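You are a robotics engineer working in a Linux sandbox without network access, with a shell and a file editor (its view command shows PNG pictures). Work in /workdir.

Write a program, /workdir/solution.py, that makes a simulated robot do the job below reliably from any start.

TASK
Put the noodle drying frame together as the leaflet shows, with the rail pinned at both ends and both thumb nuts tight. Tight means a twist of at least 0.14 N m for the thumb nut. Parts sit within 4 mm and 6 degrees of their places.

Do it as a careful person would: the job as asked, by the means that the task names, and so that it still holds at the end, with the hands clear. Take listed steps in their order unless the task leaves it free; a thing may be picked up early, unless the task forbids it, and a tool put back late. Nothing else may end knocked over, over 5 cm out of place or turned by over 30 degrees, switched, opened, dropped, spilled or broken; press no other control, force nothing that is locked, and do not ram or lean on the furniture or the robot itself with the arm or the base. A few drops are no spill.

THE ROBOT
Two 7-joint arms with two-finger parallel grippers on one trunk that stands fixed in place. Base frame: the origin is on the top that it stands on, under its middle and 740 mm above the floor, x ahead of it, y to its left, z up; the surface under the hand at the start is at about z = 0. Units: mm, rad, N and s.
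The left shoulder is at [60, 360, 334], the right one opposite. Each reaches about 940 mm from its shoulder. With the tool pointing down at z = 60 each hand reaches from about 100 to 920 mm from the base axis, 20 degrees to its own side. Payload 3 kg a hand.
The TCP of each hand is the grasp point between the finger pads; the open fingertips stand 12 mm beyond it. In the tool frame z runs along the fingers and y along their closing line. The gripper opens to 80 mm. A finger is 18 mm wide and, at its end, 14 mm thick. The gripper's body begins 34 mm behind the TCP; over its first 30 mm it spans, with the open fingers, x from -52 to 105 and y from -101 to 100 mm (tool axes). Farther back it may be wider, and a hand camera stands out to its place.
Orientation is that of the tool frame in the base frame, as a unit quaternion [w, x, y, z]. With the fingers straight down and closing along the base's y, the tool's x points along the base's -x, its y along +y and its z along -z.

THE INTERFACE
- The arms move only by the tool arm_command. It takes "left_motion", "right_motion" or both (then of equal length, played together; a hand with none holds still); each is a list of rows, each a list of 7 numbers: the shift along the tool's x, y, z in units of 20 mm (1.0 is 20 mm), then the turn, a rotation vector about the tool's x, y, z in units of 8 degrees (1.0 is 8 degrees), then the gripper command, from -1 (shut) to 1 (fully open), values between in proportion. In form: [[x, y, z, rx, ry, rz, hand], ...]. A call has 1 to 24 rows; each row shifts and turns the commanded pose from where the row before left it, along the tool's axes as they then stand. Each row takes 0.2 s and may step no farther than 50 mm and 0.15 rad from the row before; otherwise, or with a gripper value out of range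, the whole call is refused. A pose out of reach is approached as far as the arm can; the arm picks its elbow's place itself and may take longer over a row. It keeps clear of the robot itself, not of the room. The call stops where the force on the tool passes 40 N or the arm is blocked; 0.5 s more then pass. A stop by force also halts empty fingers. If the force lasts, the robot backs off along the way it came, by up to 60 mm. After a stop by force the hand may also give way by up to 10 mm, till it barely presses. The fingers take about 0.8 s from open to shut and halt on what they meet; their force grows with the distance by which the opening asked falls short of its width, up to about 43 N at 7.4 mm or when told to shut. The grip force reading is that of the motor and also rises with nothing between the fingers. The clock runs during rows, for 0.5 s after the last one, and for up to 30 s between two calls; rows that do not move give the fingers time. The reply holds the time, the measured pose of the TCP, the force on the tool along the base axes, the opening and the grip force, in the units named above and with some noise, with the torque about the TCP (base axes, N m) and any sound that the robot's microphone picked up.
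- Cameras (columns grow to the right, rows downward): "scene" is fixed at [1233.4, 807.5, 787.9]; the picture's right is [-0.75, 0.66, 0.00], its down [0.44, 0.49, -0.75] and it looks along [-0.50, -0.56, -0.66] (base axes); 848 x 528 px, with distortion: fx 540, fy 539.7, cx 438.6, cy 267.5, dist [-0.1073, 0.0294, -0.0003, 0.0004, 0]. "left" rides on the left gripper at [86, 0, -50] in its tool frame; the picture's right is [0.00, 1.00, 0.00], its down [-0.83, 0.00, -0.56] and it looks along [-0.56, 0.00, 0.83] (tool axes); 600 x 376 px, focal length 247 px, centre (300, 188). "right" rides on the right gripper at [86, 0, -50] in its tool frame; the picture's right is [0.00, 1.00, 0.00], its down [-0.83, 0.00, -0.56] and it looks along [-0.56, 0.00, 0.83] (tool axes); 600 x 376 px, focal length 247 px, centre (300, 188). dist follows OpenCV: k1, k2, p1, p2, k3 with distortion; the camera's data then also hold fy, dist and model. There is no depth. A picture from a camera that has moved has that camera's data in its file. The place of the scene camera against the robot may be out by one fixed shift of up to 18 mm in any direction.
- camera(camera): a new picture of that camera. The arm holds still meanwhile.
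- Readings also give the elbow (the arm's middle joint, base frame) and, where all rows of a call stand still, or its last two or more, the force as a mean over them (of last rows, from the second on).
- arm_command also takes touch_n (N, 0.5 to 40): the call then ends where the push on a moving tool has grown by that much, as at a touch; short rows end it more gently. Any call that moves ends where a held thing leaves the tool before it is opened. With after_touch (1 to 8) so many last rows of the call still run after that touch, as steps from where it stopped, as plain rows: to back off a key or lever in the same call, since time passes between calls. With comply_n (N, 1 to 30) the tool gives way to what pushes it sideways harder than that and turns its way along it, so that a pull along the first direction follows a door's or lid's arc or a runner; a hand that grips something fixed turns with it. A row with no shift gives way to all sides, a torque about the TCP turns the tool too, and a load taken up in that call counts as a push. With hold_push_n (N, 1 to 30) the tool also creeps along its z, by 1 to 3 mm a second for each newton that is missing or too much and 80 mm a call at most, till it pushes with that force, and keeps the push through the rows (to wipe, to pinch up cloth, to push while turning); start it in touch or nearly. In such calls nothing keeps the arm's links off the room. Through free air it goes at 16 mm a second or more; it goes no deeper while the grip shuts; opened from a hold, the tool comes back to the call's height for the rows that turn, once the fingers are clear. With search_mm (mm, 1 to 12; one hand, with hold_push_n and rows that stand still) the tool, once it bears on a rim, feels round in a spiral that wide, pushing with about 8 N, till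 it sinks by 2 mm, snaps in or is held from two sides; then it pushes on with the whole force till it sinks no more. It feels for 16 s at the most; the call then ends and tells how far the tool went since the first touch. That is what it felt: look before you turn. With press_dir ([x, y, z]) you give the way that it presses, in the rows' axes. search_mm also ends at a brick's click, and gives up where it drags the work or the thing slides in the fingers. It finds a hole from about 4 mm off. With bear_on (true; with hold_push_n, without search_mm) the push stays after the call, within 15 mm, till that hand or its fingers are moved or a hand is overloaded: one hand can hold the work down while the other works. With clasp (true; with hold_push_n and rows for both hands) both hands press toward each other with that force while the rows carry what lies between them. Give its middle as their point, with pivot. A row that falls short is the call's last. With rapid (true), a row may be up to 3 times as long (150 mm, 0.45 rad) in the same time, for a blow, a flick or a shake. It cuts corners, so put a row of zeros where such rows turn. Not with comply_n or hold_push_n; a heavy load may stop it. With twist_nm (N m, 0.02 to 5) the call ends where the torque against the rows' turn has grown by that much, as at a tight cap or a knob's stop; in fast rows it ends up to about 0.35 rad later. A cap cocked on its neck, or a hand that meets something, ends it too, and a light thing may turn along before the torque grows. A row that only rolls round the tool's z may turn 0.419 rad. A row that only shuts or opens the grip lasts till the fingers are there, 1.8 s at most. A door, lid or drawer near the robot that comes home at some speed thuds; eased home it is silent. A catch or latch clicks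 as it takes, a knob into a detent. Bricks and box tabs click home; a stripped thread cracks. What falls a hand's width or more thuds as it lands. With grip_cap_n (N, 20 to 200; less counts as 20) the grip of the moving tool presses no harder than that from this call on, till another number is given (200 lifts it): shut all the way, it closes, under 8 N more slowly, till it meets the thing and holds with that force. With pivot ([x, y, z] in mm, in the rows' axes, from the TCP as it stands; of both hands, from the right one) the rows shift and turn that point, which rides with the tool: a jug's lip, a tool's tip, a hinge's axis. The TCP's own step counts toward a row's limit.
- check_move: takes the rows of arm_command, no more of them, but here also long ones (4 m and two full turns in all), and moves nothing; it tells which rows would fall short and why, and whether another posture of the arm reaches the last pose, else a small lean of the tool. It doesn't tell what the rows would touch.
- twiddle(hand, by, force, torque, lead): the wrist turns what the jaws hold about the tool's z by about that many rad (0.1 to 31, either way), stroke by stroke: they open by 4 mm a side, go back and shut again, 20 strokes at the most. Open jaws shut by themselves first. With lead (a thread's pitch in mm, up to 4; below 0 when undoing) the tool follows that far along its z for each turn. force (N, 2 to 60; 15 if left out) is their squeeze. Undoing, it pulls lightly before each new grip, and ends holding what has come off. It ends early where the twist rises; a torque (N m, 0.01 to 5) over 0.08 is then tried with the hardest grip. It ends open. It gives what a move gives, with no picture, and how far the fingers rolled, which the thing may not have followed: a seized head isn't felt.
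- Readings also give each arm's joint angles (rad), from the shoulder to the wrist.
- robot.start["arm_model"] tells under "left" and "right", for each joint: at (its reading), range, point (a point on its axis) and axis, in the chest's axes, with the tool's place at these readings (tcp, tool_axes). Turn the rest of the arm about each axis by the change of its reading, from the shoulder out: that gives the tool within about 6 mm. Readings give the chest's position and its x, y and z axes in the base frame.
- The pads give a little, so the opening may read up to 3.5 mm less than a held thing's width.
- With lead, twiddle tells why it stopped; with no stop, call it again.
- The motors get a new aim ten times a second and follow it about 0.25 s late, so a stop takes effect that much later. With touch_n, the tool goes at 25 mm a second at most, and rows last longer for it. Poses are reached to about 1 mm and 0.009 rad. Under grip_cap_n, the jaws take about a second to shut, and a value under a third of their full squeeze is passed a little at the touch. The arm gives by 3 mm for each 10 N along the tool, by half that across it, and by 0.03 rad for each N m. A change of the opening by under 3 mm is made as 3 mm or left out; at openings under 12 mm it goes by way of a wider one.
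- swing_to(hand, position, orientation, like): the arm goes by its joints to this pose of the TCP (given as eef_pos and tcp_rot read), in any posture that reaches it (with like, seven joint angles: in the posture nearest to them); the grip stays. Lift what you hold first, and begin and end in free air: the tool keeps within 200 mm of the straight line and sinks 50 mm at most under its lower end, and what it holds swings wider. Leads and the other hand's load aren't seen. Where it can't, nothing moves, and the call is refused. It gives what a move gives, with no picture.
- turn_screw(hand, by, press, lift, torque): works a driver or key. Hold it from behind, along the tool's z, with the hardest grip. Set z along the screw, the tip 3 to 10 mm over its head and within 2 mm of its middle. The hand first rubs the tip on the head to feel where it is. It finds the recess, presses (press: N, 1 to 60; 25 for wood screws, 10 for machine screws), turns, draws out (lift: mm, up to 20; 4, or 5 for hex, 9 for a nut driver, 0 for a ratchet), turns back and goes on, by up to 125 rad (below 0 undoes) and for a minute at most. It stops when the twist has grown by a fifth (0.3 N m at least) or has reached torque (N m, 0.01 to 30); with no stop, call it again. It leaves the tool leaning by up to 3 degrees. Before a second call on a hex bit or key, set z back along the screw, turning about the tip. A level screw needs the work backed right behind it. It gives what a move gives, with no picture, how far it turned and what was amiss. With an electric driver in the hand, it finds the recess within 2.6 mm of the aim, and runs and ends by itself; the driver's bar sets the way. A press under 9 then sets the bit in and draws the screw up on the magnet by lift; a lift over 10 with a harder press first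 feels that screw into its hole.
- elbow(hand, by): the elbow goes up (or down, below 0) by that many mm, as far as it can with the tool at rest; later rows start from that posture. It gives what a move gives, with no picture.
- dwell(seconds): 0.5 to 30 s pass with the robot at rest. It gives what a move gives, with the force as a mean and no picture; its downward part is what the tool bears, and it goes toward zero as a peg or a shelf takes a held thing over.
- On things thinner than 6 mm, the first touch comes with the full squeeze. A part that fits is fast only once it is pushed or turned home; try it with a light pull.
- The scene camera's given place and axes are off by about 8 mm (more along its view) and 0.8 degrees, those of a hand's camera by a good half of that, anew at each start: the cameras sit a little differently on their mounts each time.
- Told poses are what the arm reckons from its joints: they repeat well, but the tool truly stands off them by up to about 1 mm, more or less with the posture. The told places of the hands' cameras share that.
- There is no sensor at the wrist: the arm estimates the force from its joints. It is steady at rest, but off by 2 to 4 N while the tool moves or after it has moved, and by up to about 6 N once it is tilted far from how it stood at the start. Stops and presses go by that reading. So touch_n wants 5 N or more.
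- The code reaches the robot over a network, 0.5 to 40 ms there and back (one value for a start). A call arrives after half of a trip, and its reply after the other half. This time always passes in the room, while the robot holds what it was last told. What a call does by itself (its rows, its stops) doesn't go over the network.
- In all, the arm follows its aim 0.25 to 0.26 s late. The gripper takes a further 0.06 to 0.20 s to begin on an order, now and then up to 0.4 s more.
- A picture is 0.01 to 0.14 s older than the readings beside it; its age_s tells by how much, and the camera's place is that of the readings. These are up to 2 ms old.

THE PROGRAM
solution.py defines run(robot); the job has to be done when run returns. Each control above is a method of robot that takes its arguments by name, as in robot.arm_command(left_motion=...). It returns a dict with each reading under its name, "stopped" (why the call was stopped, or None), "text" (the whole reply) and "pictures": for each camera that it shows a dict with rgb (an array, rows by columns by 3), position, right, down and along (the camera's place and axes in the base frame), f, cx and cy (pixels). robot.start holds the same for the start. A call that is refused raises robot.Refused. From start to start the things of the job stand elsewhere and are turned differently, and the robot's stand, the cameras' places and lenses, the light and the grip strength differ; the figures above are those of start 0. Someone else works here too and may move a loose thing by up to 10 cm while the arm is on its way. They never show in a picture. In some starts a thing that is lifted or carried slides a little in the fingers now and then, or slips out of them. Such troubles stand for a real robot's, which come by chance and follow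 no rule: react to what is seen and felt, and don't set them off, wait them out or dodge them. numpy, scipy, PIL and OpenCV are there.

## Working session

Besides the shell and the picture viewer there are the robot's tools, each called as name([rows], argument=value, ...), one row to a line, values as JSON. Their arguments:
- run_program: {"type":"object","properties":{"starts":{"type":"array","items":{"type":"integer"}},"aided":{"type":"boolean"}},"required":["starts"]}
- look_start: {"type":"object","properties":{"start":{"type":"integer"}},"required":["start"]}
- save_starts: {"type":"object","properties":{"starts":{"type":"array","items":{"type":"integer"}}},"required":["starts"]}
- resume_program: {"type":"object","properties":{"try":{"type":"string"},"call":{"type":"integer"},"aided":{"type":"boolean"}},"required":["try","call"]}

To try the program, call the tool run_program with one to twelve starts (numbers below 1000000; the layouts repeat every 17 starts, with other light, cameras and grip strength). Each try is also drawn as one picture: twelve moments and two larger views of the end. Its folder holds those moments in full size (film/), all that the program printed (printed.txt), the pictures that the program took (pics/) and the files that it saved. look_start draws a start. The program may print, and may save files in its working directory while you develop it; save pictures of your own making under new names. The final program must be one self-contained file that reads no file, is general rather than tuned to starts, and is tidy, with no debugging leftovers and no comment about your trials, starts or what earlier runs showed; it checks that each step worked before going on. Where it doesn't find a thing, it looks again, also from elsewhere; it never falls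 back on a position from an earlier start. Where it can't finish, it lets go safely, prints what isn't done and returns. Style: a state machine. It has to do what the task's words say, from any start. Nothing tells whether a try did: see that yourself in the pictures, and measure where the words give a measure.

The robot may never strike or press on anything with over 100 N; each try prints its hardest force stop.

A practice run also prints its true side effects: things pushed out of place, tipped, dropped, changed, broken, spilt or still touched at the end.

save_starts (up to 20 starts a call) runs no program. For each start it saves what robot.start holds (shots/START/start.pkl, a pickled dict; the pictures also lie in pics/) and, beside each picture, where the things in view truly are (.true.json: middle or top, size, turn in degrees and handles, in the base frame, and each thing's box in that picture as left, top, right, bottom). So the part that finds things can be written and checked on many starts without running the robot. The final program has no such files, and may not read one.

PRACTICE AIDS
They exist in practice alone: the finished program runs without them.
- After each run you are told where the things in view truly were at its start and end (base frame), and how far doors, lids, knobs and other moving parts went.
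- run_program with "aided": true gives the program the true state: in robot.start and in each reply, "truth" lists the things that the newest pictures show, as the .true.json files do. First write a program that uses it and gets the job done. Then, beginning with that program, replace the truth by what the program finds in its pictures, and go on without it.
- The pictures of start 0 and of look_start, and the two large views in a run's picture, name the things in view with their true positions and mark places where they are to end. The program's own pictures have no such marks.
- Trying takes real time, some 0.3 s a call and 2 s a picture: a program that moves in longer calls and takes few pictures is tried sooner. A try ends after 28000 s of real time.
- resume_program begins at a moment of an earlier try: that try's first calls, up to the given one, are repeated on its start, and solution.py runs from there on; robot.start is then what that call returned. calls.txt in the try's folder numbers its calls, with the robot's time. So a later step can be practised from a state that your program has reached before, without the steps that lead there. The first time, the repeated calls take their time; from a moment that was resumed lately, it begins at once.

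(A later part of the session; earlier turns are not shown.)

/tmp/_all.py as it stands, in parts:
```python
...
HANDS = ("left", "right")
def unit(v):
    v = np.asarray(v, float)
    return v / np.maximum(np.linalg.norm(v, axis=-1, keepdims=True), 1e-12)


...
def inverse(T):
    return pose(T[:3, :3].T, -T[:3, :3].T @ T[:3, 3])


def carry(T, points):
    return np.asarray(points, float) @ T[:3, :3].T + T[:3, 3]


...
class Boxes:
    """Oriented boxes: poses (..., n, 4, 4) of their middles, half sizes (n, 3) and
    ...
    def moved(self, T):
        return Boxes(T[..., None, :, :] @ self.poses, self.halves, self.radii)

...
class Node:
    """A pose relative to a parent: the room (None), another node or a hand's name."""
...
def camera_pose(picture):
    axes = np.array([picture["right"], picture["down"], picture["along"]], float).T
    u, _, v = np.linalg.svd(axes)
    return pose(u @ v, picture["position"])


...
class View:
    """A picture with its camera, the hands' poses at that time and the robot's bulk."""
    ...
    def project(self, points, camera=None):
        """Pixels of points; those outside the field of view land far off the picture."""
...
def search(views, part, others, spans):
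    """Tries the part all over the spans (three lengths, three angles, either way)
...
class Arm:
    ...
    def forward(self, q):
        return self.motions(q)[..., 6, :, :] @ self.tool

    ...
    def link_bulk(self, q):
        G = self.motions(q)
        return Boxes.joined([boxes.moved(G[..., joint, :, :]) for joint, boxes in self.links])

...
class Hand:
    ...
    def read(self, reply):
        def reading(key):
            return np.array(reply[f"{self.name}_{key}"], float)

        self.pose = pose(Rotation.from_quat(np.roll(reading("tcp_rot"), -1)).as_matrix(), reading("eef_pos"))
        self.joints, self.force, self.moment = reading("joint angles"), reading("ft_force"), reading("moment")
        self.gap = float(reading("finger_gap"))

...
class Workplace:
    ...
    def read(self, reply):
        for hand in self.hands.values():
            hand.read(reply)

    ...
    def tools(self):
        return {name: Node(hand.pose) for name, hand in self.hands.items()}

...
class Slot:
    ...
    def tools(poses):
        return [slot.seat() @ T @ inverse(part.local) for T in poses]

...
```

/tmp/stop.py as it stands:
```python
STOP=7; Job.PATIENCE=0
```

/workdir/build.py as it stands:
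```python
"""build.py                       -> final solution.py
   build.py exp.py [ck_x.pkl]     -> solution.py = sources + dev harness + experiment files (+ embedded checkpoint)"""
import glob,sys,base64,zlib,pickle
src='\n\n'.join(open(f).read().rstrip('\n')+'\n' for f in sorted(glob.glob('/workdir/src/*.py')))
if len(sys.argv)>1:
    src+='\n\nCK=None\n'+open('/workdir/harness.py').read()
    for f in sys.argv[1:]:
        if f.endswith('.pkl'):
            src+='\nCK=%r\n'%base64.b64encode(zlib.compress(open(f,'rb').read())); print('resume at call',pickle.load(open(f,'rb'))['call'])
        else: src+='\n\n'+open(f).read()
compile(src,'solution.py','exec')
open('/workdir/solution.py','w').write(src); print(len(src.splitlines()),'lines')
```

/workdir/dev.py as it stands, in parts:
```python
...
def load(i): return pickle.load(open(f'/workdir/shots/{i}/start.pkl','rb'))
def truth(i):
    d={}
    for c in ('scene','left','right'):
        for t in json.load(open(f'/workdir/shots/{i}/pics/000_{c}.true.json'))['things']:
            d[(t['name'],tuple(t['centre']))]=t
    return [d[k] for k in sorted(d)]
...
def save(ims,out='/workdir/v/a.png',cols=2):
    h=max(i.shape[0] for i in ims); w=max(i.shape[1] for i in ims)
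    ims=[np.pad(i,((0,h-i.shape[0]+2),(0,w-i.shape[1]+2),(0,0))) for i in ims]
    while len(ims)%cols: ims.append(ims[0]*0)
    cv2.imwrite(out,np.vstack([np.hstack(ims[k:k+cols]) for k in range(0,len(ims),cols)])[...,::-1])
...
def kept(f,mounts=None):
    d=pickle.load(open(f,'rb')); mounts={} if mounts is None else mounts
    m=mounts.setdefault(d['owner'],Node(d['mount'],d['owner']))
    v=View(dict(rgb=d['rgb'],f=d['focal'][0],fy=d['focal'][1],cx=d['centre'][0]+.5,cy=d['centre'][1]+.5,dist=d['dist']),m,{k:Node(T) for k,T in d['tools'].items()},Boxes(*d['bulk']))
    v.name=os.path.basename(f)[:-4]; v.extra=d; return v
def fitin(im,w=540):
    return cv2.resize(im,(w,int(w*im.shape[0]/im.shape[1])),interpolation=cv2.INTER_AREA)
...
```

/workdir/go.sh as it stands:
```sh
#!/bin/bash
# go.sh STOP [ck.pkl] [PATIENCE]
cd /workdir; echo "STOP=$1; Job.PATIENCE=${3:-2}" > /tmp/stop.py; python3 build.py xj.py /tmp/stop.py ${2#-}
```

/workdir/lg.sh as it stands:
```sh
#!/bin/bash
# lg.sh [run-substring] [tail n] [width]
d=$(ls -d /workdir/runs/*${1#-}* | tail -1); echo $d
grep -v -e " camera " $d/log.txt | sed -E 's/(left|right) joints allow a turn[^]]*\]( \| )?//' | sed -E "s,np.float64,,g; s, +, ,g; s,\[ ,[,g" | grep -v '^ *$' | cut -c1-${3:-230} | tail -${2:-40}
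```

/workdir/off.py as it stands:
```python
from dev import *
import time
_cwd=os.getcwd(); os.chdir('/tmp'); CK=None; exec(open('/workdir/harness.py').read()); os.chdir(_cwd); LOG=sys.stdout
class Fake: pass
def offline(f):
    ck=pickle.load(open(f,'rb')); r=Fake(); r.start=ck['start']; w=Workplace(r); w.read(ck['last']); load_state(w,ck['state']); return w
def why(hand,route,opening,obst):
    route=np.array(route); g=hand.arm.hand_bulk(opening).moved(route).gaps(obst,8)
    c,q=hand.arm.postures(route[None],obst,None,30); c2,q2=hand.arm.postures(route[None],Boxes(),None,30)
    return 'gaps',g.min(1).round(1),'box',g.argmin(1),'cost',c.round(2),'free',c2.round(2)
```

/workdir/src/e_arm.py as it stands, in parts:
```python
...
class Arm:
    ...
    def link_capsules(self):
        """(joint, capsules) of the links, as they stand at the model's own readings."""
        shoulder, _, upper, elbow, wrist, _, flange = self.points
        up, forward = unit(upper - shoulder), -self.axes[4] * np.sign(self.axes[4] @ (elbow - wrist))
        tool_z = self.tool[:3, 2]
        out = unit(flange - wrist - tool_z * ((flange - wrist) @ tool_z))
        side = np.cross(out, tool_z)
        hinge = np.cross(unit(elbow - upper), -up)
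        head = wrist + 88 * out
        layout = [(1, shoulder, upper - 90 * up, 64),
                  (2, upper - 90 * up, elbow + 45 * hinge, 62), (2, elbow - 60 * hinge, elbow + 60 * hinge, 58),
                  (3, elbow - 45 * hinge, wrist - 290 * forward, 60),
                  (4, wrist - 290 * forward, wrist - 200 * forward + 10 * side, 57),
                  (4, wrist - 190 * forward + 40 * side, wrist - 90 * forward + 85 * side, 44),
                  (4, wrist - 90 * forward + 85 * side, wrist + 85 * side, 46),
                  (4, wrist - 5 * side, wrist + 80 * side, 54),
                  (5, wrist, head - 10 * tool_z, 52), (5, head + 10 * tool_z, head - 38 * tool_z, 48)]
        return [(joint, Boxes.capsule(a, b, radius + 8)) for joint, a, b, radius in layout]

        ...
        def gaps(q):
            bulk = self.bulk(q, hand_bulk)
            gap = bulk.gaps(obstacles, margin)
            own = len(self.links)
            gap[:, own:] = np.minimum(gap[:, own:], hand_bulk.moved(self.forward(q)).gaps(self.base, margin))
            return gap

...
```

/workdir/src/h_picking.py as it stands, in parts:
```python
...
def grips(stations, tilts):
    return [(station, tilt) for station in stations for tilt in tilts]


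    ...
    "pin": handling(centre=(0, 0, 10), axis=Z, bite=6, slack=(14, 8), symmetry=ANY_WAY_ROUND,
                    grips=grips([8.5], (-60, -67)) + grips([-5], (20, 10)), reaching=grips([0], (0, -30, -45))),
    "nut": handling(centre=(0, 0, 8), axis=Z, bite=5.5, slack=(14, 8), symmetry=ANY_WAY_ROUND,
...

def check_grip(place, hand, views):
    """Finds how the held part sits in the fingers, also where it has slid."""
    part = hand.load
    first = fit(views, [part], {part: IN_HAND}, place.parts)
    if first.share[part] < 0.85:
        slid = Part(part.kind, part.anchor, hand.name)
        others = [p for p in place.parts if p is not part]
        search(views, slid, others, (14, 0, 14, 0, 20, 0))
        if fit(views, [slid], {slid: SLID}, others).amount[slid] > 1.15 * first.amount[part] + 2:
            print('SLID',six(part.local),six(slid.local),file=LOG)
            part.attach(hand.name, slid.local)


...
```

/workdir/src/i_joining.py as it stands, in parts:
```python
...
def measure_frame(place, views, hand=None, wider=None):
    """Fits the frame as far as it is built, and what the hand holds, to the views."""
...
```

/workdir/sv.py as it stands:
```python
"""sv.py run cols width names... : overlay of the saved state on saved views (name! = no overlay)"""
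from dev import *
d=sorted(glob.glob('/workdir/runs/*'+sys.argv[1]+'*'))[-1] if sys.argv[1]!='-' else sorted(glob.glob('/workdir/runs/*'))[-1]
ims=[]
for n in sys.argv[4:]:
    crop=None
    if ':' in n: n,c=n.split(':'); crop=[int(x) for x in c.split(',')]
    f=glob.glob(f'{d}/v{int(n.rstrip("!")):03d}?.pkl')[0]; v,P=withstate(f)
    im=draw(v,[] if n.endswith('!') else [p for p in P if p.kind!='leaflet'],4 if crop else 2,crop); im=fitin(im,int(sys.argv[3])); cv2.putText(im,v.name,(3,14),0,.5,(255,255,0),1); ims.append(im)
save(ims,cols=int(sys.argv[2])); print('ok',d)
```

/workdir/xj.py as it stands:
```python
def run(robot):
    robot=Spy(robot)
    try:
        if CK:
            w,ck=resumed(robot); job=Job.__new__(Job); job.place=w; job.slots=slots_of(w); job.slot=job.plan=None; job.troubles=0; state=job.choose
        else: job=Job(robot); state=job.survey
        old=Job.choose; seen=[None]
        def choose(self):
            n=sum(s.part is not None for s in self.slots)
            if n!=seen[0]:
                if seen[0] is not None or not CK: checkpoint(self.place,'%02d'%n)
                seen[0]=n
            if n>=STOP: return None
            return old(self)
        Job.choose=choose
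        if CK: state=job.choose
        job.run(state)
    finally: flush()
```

```bash
cd /workdir && cat dev.py | head -60; ls runs/016_start2/film; cat runs/016_start2/calls.txt | tail -22 | cut -c1-120
```

```text
import glob,os,pickle,json,sys
_src=''.join(open(f).read()+'\n\n' for f in sorted(glob.glob('/workdir/src/*.py')))
open('/tmp/_all.py','w').write(_src)
exec(compile(_src,'/tmp/_all.py','exec'))
np.set_printoptions(precision=2,suppress=True,linewidth=170)
def pk(f): return pickle.load(open(f,'rb'))['pic']
def load(i): return pickle.load(open(f'/workdir/shots/{i}/start.pkl','rb'))
def truth(i):
    d={}
    for c in ('scene','left','right'):
        for t in json.load(open(f'/workdir/shots/{i}/pics/000_{c}.true.json'))['things']:
            d[(t['name'],tuple(t['centre']))]=t
    return [d[k] for k in sorted(d)]
def draw(view,parts,sc=2,crop=None):
    im=cv2.resize(view.rgb,None,fx=sc,fy=sc,interpolation=cv2.INTER_CUBIC)
    for p in parts:
        m=view.match(p,parts,1.5)
        px=view.project(carry(p.world(view.tools),m.points))
        for q,e in zip(px,m.errors):
            cv2.circle(im,tuple(int(round(x)) for x in (q+.5)*sc-.5),1,(0,255,0) if abs(e)<.5 else (255,255,0) if abs(e)<1 else (255,0,255),-1)
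    if crop: im=im[crop[1]*sc:crop[3]*sc,crop[0]*sc:crop[2]*sc]
    return im
def save(ims,out='/workdir/v/a.png',cols=2):
    h=max(i.shape[0] for i in ims); w=max(i.shape[1] for i in ims)
    ims=[np.pad(i,((0,h-i.shape[0]+2),(0,w-i.shape[1]+2),(0,0))) for i in ims]
    while len(ims)%cols: ims.append(ims[0]*0)
    cv2.imwrite(out,np.vstack([np.hstack(ims[k:k+cols]) for k in range(0,len(ims),cols)])[...,::-1])
def face(view,T,o,eu,ev,u0,u1,v0,v1,s=10,grid=5):
    us=(np.arange(u0*s,u1*s)+0.)/s; vs=np.arange(v0*s,v1*s)/s
    V,U=np.meshgrid(vs,us,indexing='ij')
    P=carry(T,np.array(o,float)+U[...,None]*np.array(eu,float)+V[...,None]*np.array(ev,float))
    im=cv2.remap(view.rgb,view.project(P).astype('f4'),None,cv2.INTER_CUBIC)
    ov=im.copy(); gu=range(int(np.ceil(u0/grid))*grid,int(u1),grid); gv=range(int(np.ceil(v0/grid))*grid,int(v1),grid)
    for u in gu: ov[:,int((u-u0)*s)]=(0,255,255)
    for v in gv: ov[int((v-v0)*s)]=(0,255,255)
    im=cv2.addWeighted(im,.7,ov,.3,0)
    for u in gu: cv2.putText(im,str(u),(int((u-u0)*s)+1,10),0,.35,(255,255,255),1)
    for v in gv: cv2.putText(im,str(v),(0,int((v-v0)*s)-1),0,.35,(255,255,255),1)
    return im
def kept(f,mounts=None):
    d=pickle.load(open(f,'rb')); mounts={} if mounts is None else mounts
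    m=mounts.setdefault(d['owner'],Node(d['mount'],d['owner']))
    v=View(dict(rgb=d['rgb'],f=d['focal'][0],fy=d['focal'][1],cx=d['centre'][0]+.5,cy=d['centre'][1]+.5,dist=d['dist']),m,{k:Node(T) for k,T in d['tools'].items()},Boxes(*d['bulk']))
    v.name=os.path.basename(f)[:-4]; v.extra=d; return v
def fitin(im,w=540):
    return cv2.resize(im,(w,int(w*im.shape[0]/im.shape[1])),interpolation=cv2.INTER_AREA)
def stateparts(s):
    P=[Part(k,T) for k,T,_,_ in s['parts']]
    for p,(_,_,par,ex) in zip(P,s['parts']): p.parent=P[par] if isinstance(par,int) else par
    return P
def withstate(f):
    v=kept(f); s=v.extra['state']; v.table_colour=s['colours'].get(v.mount.parent or 'scene'); return v,stateparts(s)
00_172s.png
01_172s.png
02_183s.png
03_183s.png
04_194s.png
05_204s.png
06_222s.png
07_222s.png
08_236s.png
09_249s.png
10_249s.png
11_249s.png
186 214.9 s arm_command
187 216.7 s swing_to
188 219.0 s swing_to
189 221.5 s swing_to
190 221.6 s camera
191 221.6 s camera
192 223.8 s arm_command
193 225.6 s arm_command
194 226.9 s arm_command
195 228.4 s arm_command
196 232.8 s swing_to
197 235.6 s swing_to
198 235.6 s camera
199 237.0 s arm_command
200 239.3 s arm_command
201 240.7 s arm_command
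202 242.2 s arm_command
203 244.8 s arm_command
204 247.0 s swing_to
205 248.9 s swing_to
206 249.0 s camera
207 249.0 s camera
```

```bash
cd /workdir && tail -25 runs/017_start2/solution.py; cat runs/017_start2/printed.txt | cut -c1-200 | head; ls runs/017_start2/pics
```

```text
import pickle
def run(robot):
    s=robot.start
    print(s['left_joint angles'],s['left_elbow'],s['text'][-300:])
    pickle.dump(dict(q=s['left_joint angles'],pic=robot.camera(camera='scene')['pictures']['scene']),open('a.pkl','wb'))
[0.112, 0.7, 0.456, 2.255, -0.817, -0.101, -0.065] [314.1, 295.0, 528.0] ft forearm leant on something, up to 6 N
chest position: [0.0, -0.0, 334.1]
chest axes: [[1.0, 0.0, 0.0], [0.0, 1.0, 0.0], [0.0, 0.0, 1.0]]
stopped in row 5 (left hand): the force on the tool changed by as much as was asked; the commanded pose now lies on the row's line, as far along as the tool got
236_scene.json
236_scene.png
```

```bash
cd /workdir && cat > t_.py <<'E'
from off import *
w=offline('runs/016_start2/ck_04.pkl'); a=w.hands['left'].arm; L=w.parts[0]
d=pickle.load(open('runs/017_start2/a.pkl','rb')); q=np.array(d['q'])
v=View(d['pic'],w.scene_mount,w.tools(),Boxes())
sc=4; im=cv2.resize(v.rgb,None,fx=sc,fy=sc,interpolation=cv2.INTER_CUBIC); raw=im.copy()
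B=a.link_bulk(q)
for k,(T,h,r) in enumerate(zip(B.poses,B.halves,B.radii)):
    m=np.zeros(im.shape[:2],np.uint8)
    for s in np.linspace(-1,1,12):
        c=carry(T,(0,0,s*h[2])); z=carry(inverse(v.camera),c)[2]; cv2.circle(m,tuple(int(x) for x in (v.project(c)+.5)*sc),int((r-8)*540/z*sc),1,-1)
    cs,_=cv2.findContours(m,cv2.RETR_EXTERNAL,cv2.CHAIN_APPROX_NONE); cv2.drawContours(im,cs,-1,(255,0,0) if k%2 else (255,255,0),1)
for p in v.project(carry(L.local,L.shape.edges[::3,:3])): cv2.circle(im,tuple(int(x) for x in (p+.5)*sc),1,(255,0,255),-1)
c=v.project(a.forward(q)[:3,3]+(0,0,200)).astype(int); x0,y0=max(c[0]-110,0),max(c[1]-130,0)
save([i[y0*sc:(y0+240)*sc,x0*sc:(x0+220)*sc] for i in (raw,im)]); print('ok')
E
python3 t_.py
```

```text
ok
```

View /workdir/v/a.png

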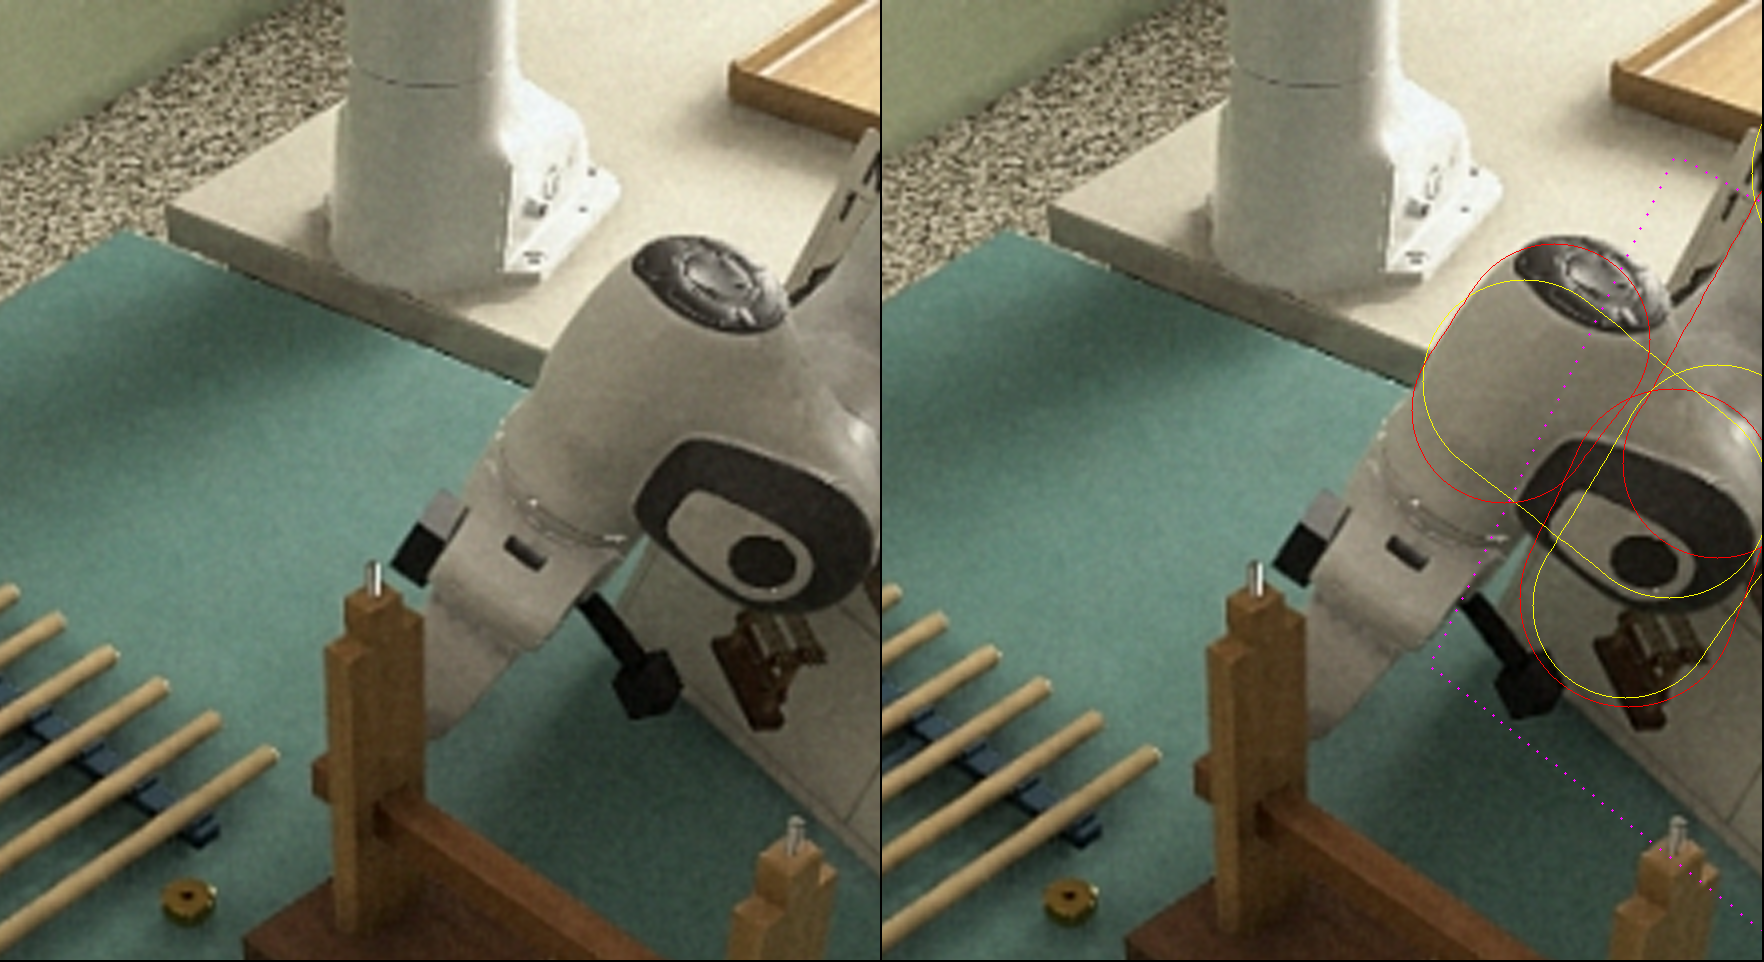

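```bash
cd /workdir && cat > t_.py <<'E'
from off import *
fs=sorted(glob.glob('runs/013_start2/v*s.pkl'))[:1]+sorted(glob.glob('runs/010_start2/v*s.pkl'))[:3]
ims=[]
for f in fs:
    v=kept(f); sc=2; im=cv2.resize(v.rgb,None,fx=sc,fy=sc,interpolation=cv2.INTER_CUBIC)
    B=v.bulk; n=len(B)//2
    for k,(T,h,r) in enumerate(zip(B.poses,B.halves,B.radii)):
        if k%n not in (4,5,6,7): continue
        m=np.zeros(im.shape[:2],np.uint8)
        for s in np.linspace(-1,1,12):
            c=carry(T,(0,0,s*h[2])); z=carry(inverse(v.camera),c)[2]; cv2.circle(m,tuple(int(x) for x in (v.project(c)+.5)*sc),int((r-2)*540/z*sc),1,-1)
        cs,_=cv2.findContours(m,cv2.RETR_EXTERNAL,cv2.CHAIN_APPROX_NONE); cv2.drawContours(im,cs,-1,(255,0,0) if k<n else (255,255,0),1)
    ims.append(fitin(im[:640,300:1696],900))
save(ims); print('ok',fs)
E
python3 t_.py
```

```text
ok ['runs/013_start2/v068s.pkl', 'runs/010_start2/v032s.pkl', 'runs/010_start2/v037s.pkl']
```

View /workdir/v/a.png

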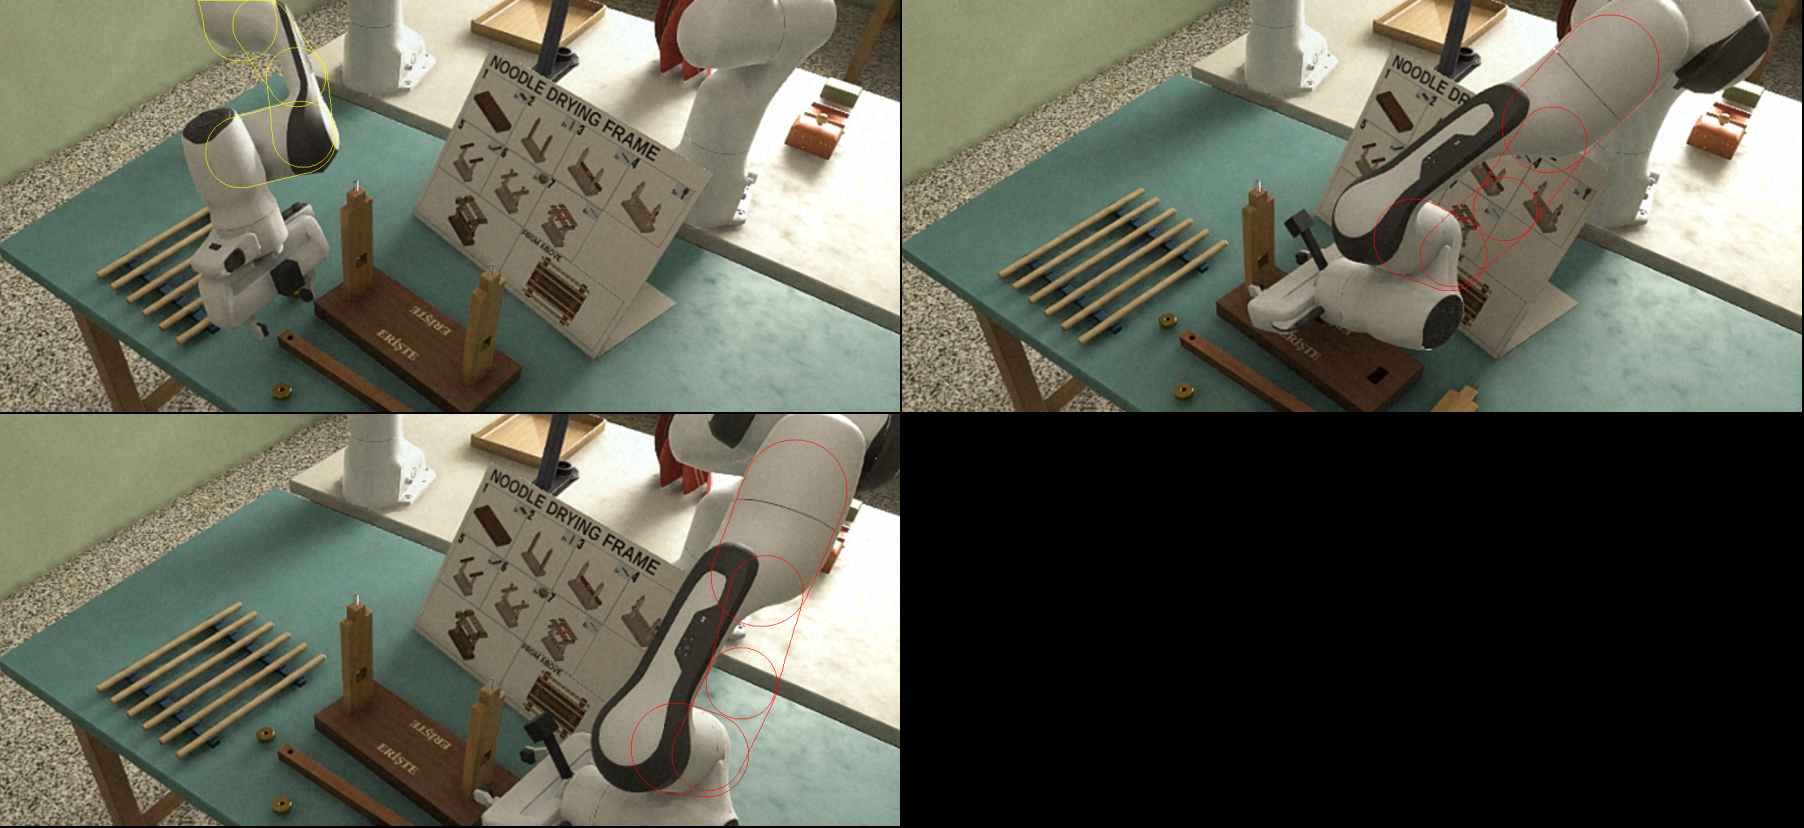

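```bash
cd /workdir && python3 - <<'E'
p='src/e_arm.py'; s=open(p).read()
s=s.replace("""        side = np.cross(out, tool_z)
        hinge = np.cross(unit(elbow - upper), -up)
""","""        mirror = -1 if self.hand == "left" else 1
        side = mirror * np.cross(out, tool_z)
        hinge = mirror * np.cross(unit(elbow - upper), -up)
""")
open(p,'w').write(s)
E
cat > t_.py <<'E'
from off import *
w=offline('runs/016_start2/ck_04.pkl'); a=w.hands['left'].arm; L=w.parts[0]
d=pickle.load(open('runs/017_start2/a.pkl','rb')); q=np.array(d['q'])
print(a.link_bulk(q).gaps(L.shape.solid.moved(L.local),200))
ims=[]
def ov(v,Bs):
    sc=2; im=cv2.resize(v.rgb,None,fx=sc,fy=sc,interpolation=cv2.INTER_CUBIC)
    for B in Bs:
      M=np.zeros(im.shape[:2],np.uint8)
      for k,(T,h,r) in enumerate(zip(B.poses,B.halves,B.radii)):
        m=np.zeros(im.shape[:2],np.uint8)
        for s in np.linspace(-1,1,12):
            c=carry(T,(0,0,s*h[2])); z=carry(inverse(v.camera),c)[2]; cv2.circle(m,tuple(int(x) for x in (v.project(c)+.5)*sc),int((r-8)*540/z*sc),1,-1)
        M|=m
      cs,_=cv2.findContours(M,cv2.RETR_LIST,cv2.CHAIN_APPROX_NONE); cv2.drawContours(im,cs,-1,(255,0,0),2)
    return fitin(im[:640,300:1696],900)
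ims.append(ov(View(d['pic'],w.scene_mount,w.tools(),Boxes()),[a.link_bulk(q)]))
s=load(4); 
ims.append(ov(View(s['pictures']['scene'],Node(camera_pose(s['pictures']['scene'])),{},Boxes()),[Arm(s,h).link_bulk(np.array(s[h+'_joint angles'])) for h in HANDS]))
save(ims); print('ok')
E
python3 t_.py
```

```text
[187.47 200.   182.67 142.55  78.02  -4.29 -34.49 -38.99  19.01  79.57]
ok
```

View /workdir/v/a.png

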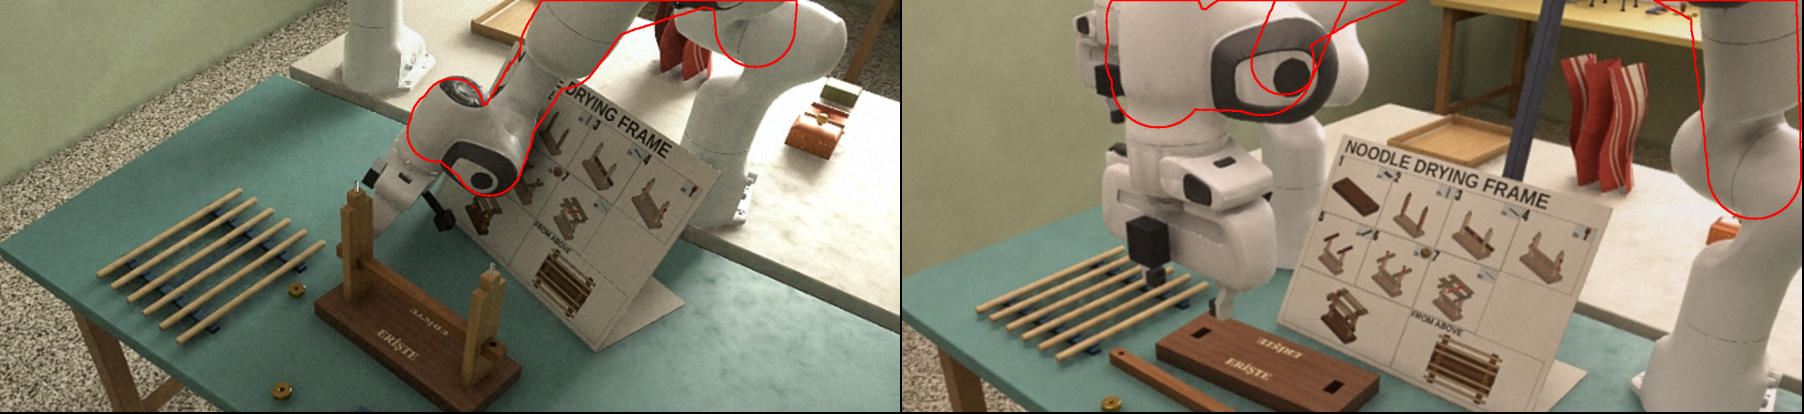

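```bash
cd /workdir && python3 - <<'E'
p='src/h_picking.py'; s=open(p).read()
s=s.replace("grips=grips([8.5], (-60, -67)) + grips([-5], (20, 10)),","grips=[(8.5, -60), (9.5, -52), (8.5, -67), (-5, 20), (-5, 10)],")
open(p,'w').write(s)
p='src/i_joining.py'; s=open(p).read()
s=s.replace("""        check_grip(place, hand, views)
        r=measure_frame(place, views, hand)
        print('  aim'""","""        check_grip(place, hand, views)
        if slot.host.part.kind == "upright":
            search(views, slot.host.part, place.parts, (0, 0, 0, 1.5, 2, 0))
        r=measure_frame(place, views, hand)
        print('  aim'""")
open(p,'w').write(s)
E
./go.sh 7 runs/016_start2/ck_04.pkl
```

```text
resume at call 185
2061 lines
```

resume_program(try="016_start2", call=185, aided=true)

```text
start 2: the program ran to its end; ended at 294 s after 64 calls; force stops 0; side effects: none; picture: runs/019_start2/film.png
truly, at the start (base frame, mm): frame plank middle [645.0, 156.0, 14.0], turned 82.0 degrees; frame upright middle [691.0, 377.0, 8.0], turned 0.0 degrees; notched arm middle [739.0, 521.0, 11.0], turned -87.0 degrees; locking pin middle [817.0, 202.0, 26.0], turned 90.0 degrees; frame upright middle [690.0, 448.0, 8.0], turned 3.0 degrees; notched arm middle [617.0, 631.0, 11.0], turned 87.0 degrees; locking pin middle [850.0, 311.0, 24.0], turned 171.0 degrees; frame rail middle [762.0, 149.0, 10.0], turned 87.0 degrees; drying rod middle [691.0, -308.0, 16.0], turned 175.0 degrees; drying rod middle [694.0, -268.0, 16.0], turned 175.0 degrees; drying rod middle [699.0, -224.0, 16.0], turned 175.0 degrees; drying rod middle [703.0, -183.0, 16.0], turned 175.0 degrees; drying rod middle [707.0, -141.0, 16.0], turned 175.0 degrees; drying rod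 middle [711.0, -99.0, 16.0], turned 175.0 degrees; thumb nut middle [747.0, -43.0, 8.0], turned -110.0 degrees; thumb nut middle [833.0, 67.0, 8.0], turned -143.0 degrees
truly, at the end (base frame, mm): frame plank middle [646.0, 156.0, 14.0], turned 82.0 degrees; frame upright middle [661.0, 271.0, 118.0], turned -98.0 degrees; notched arm middle [630.0, 43.0, 209.0], turned -98.0 degrees; locking pin middle [663.0, 288.0, 101.0], turned 82.0 degrees; frame upright middle [630.0, 43.0, 118.0], turned -98.0 degrees; notched arm middle [661.0, 271.0, 209.0], turned 82.0 degrees; frame rail middle [645.0, 155.0, 97.0], turned 82.0 degrees; drying rod middle [691.0, -308.0, 16.0], turned 175.0 degrees; drying rod middle [694.0, -268.0, 16.0], turned 175.0 degrees; drying rod middle [699.0, -224.0, 16.0], turned 175.0 degrees; drying rod middle [703.0, -183.0, 16.0], turned 175.0 degrees; drying rod middle [707.0, -141.0, 16.0], turned 175.0 degrees; drying rod middle [711.0, -99.0, 16.0], turned 175.0 degrees; thumb nut middle [669.0, -49.0, 8.0], turned -100.0 degrees; thumb nut middle [833.0, 67.0, 8.0], turned -143.0 degrees; pin holder middle [817.0, 227.0, 16.0], turned 90.0 degrees
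```

```bash
cd /workdir && ./lg.sh - 200 250 | grep -v -e "swing" -e "   = v"
```

```text
/workdir/runs/019_start2
STATE choose
PLAN pin left 2.43 [817.37 202.52 29.28] [-0. 9.5 18.48 96.18 -96.18 46.92] False cpu 1.4
STATE pick
#186 t=210.0 arm_c l [620.5, -19.0, 145.2] F[-0.1, -0.4, -2.4] gap 80.0 {'rows': 2} 
 = v186l
 = v187s
#192 t=219.5 arm_c l [816.3, 213.1, 92.6] F[1.2, -0.2, 0.9] gap 32.4 {'rows': 4} 
#193 t=221.2 arm_c l [816.6, 213.3, 48.9] F[2.2, -0.1, 0.4] gap 32.4 {'rows': 6} 
#194 t=222.6 arm_c l [816.6, 213.3, 49.0] F[2.2, -0.1, 0.6] gap 16.2 {'rows': 2} 
#195 t=224.1 arm_c l [816.9, 213.6, 103.8] F[0.6, 0.1, -1.0] gap 16.2 {'rows': 4} 
STATE join
 = v188l
 = v189l
 aim {'plank': 1.0, 'upright': 0.9, 'rail': 0.97, 'pin': 0.97} inhand [-8.46 0.32 19.04 0.16 127.94 0.09] seat [663.09 289.58 108.22 -0.02 -0.04 82.27] host [0.5 0.13 98.03 -0.04 -0.01 0.05]
#201 t=231.3 arm_c l [665.0, 299.7, 157.7] F[0.7, -0.1, 0.8] gap 16.2 {'rows': 4} 
#202 t=233.1 arm_c l [665.2, 299.8, 149.5] F[1.0, 1.1, 0.3] gap 16.2 {'touch_n': 16, 'rows': 6} 
entered pin None [0.6 -0.3 22.9] [0.3 1.2 -0.5]
#203 t=234.8 arm_c l [665.1, 299.5, 125.6] F[0.1, 0.0, 0.5] gap 16.2 {'touch_n': 10, 'rows': 6} 
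home [0.3 -0.3 -1. ] [-0.6 0.1 -0.3]
#204 t=235.9 arm_c l [665.1, 299.5, 125.6] F[0.2, -0.1, 0.6] gap 28.2 {'rows': 2} 
#205 t=237.5 arm_c l [669.8, 331.2, 150.7] F[1.2, 0.3, 0.4] gap 28.2 {'rows': 5} 
#206 t=239.0 arm_c l [669.8, 331.1, 150.6] F[1.1, 0.3, 0.6] gap 80.0 {'rows': 2} 
 = v190l
 = v191s
seated pin [0.9 -0.22 -2.53 0.28 1.48 -0. ] {'plank': (0.99), 'upright': (0.93), 'rail': (0.93), 'pin': (0.93)} [644.9 156.52 0.1 0.01 -0. 82.05]
STATE choose
CHECKPOINT 05 call 208 cpu 2.4
PLAN arm left 0.11 [739.51 522.68 0.34] [0. -0.01 15. -127.21 -127.21 -0.03] False cpu 3.0
STATE pick
#209 t=240.8 arm_c l [669.8, 331.1, 150.6] F[1.1, 0.2, 0.6] gap 80.0 {'rows': 2} 
 = v192l
 = v193s
#213 t=244.7 arm_c l [739.2, 522.1, 61.1] F[0.2, -0.7, -0.5] gap 42.0 {'rows': 4} 
#214 t=246.7 arm_c l [739.2, 521.8, 15.7] F[-0.5, -0.2, -0.6] gap 42.0 {'rows': 7} 
#215 t=247.8 arm_c l [739.2, 521.8, 15.8] F[-0.2, -0.2, -0.6] gap 27.8 {'rows': 2} 
#216 t=249.1 arm_c l [739.0, 522.3, 70.8] F[-0.1, -0.3, -2.4] gap 27.8 {'rows': 4} 
STATE join
 = v194l
 = v195l
 aim {'plank': 0.99, 'upright': 1.0, 'rail': 0.95, 'pin': 0.0, 'arm': 0.89} inhand [-0.01 0.2 14.76 -127.01 -126.93 0.37] seat [630.33 43.6 198.57 -0.04 0.72 82.3 ] host [-116.06 0.09 28.11 0.41 0.51 0.34]
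#221 t=255.2 arm_c l [633.7, 39.3, 240.1] F[0.6, 0.8, -0.9] gap 27.8 {'rows': 12} 
#222 t=260.1 arm_c l [629.5, 44.4, 224.0] F[0.7, -0.7, -0.3] gap 27.8 {'touch_n': 16, 'rows': 22} 
entered arm None [0.7 0.9 10.7] [0.1 -1.5 0.6]
#223 t=261.5 arm_c l [629.6, 44.0, 213.8] F[0.5, -0.1, 1.9] gap 27.8 {'touch_n': 10, 'rows': 4} 
home [0.4 0.7 0.5] [-0.1 -0.9 2.8]
#224 t=262.8 arm_c l [629.8, 44.1, 212.6] F[0.5, -0.2, 0.0] gap 38.7 {'rows': 2} 
#225 t=264.4 arm_c l [630.0, 44.6, 252.2] F[-0.6, 0.8, -1.2] gap 38.7 {'rows': 5} 
#226 t=265.7 arm_c l [630.0, 44.6, 252.0] F[-0.6, 0.8, -1.2] gap 80.0 {'rows': 2} 
 = v196l
 = v197s
seated arm [0.42 -0.2 0.47 0.09 -0.12 -0.33] {'plank': (0.99), 'upright': (0.97), 'rail': (0.97), 'arm': (0.93), 'pin': (0.73)} [645.51 157.2 0.61 0. -0.02 82.07]
STATE choose
CHECKPOINT 06 call 228 cpu 3.9
PLAN arm left 0.08 [616.66 632.53 0.06] [0. -0. 15. -127.26 -127.26 -0.03] False cpu 4.1
STATE pick
#229 t=267.2 arm_c l [630.0, 44.6, 252.1] F[-0.7, 0.8, -1.2] gap 80.0 {'rows': 2} 
 = v198l
 = v199s
#235 t=274.5 arm_c l [617.5, 632.2, 60.9] F[1.5, 0.3, -0.9] gap 42.0 {'rows': 4} 
#236 t=276.2 arm_c l [616.9, 632.4, 15.7] F[-0.2, -0.6, -0.2] gap 42.0 {'rows': 6} 
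#237 t=277.5 arm_c l [616.9, 632.4, 15.7] F[0.2, -0.7, -0.1] gap 27.8 {'rows': 2} 
#238 t=278.9 arm_c l [617.0, 632.4, 70.5] F[1.0, -0.2, -1.7] gap 27.8 {'rows': 4} 
STATE join
 = v200l
 = v201l
 aim {'plank': 1.0, 'upright': 0.8, 'rail': 0.99, 'arm': 0.91, 'pin': 0.0} inhand [-0.17 0.14 14.71 -126.98 -127.13 0.41] seat [661.29 270.56 197.97 0.22 -0.11 82.24] host [115.97 0.07 28.03 0.09 -0.2 0.11]
#242 t=283.6 arm_c l [664.8, 265.4, 239.8] F[-0.2, -0.5, -2.1] gap 27.8 {'rows': 12} 
#243 t=288.6 arm_c l [660.4, 271.6, 224.1] F[0.5, -1.1, -1.6] gap 27.8 {'touch_n': 16, 'rows': 22} 
entered arm None [1.2 0.8 11.4] [0.7 -0.6 0.5]
#244 t=289.9 arm_c l [661.2, 271.0, 213.6] F[-0.5, -0.4, 2.8] gap 27.8 {'touch_n': 10, 'rows': 4} 
home [0.7 -0.1 0.9] [-0.3 0.1 4.9]
#245 t=291.0 arm_c l [661.2, 271.0, 211.5] F[0.4, -0.5, -0.3] gap 38.7 {'rows': 2} 
#246 t=292.6 arm_c l [660.2, 270.6, 251.7] F[-0.4, -1.5, -1.5] gap 38.7 {'rows': 5} 
#247 t=293.9 arm_c l [660.2, 270.8, 251.8] F[-0.5, -1.5, -1.6] gap 80.0 {'rows': 2} 
 = v202l
 = v203s
seated arm [0.12 -0.38 0.91 -0. 0.21 0.07] {'plank': (0.99), 'upright': (0.88), 'rail': (0.97), 'arm': (0.93), 'pin': (0.63)} [645.43 156.8 0.27 -0.03 0.02 82.17]
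STATE choose
CHECKPOINT 07 call 249 cpu 4.9
```

```bash
cd /workdir && python3 - <<'E'
from dev import *
seen=set()
for i in range(17):
    for t in truth(i):
        if 'pin' in t['name'] and i in (0,2,7,9) or t['name'] not in seen: print(i,{k:v for k,v in t.items() if k!='box'}); seen.add(t['name'])
E
python3 sv.py - 2 800 189:180,80,420,230 190:180,60,420,210
```

```text
0 {'name': 'drying rod', 'centre': [611.0, -346.0, 16.0], 'size': [300.0, 12.0, 12.0], 'yaw': 167.0, 'tilt': 11, 'foot_top_z': [9.0, 23.0]}
0 {'name': 'frame plank', 'centre': [641.0, 121.0, 14.0], 'size': [300.0, 120.0, 28.0], 'yaw': 84.0, 'tilt': 0, 'foot_top_z': [0.0, 28.0]}
0 {'name': 'frame rail', 'centre': [750.0, 127.0, 10.0], 'size': [304.0, 20.0, 20.0], 'yaw': 87.0, 'tilt': 0, 'foot_top_z': [0.0, 20.0]}
0 {'name': 'frame upright', 'centre': [710.0, 417.0, 8.0], 'size': [16.0, 46.0, 232.0], 'yaw': 14.0, 'tilt': 90, 'foot_top_z': [0.0, 16.0]}
0 {'name': 'locking pin', 'centre': [787.0, 139.0, 9.0], 'size': [18.0, 18.0, 48.0], 'yaw': -140.0, 'tilt': 90, 'foot_top_z': [-2.0, 19.0]}
0 {'name': 'locking pin', 'centre': [833.0, 271.0, 24.0], 'size': [18.0, 18.0, 48.0], 'yaw': -141.0, 'tilt': 0, 'foot_top_z': [0.0, 48.0]}
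0 {'name': 'notched arm', 'centre': [657.0, 548.0, 11.0], 'size': [28.0, 216.0, 22.0], 'yaw': 70.0, 'tilt': 0, 'foot_top_z': [0.0, 22.0]}
0 {'name': 'thumb nut', 'centre': [838.0, 87.0, 8.0], 'size': [25.0, 25.0, 16.0], 'yaw': 0.0, 'tilt': 0, 'foot_top_z': [0.0, 16.0]}
2 {'name': 'locking pin', 'centre': [817.0, 202.0, 26.0], 'size': [18.0, 18.0, 48.0], 'yaw': 90.0, 'tilt': 0, 'foot_top_z': [2.0, 50.0]}
2 {'name': 'locking pin', 'centre': [850.0, 311.0, 24.0], 'size': [18.0, 18.0, 48.0], 'yaw': 171.0, 'tilt': 0, 'foot_top_z': [0.0, 48.0]}
7 {'name': 'locking pin', 'centre': [834.0, 284.0, 26.0], 'size': [18.0, 18.0, 48.0], 'yaw': 88.0, 'tilt': 0, 'foot_top_z': [2.0, 50.0]}
7 {'name': 'locking pin', 'centre': [850.0, 431.0, 24.0], 'size': [18.0, 18.0, 48.0], 'yaw': -169.0, 'tilt': 0, 'foot_top_z': [0.0, 48.0]}
9 {'name': 'locking pin', 'centre': [793.0, 221.0, 24.0], 'size': [18.0, 18.0, 48.0], 'yaw': -88.0, 'tilt': 0, 'foot_top_z': [0.0, 48.0]}
9 {'name': 'locking pin', 'centre': [829.0, 216.0, 26.0], 'size': [18.0, 18.0, 48.0], 'yaw': 88.0, 'tilt': 0, 'foot_top_z': [2.0, 50.0]}
ok /workdir/runs/019_start2
```

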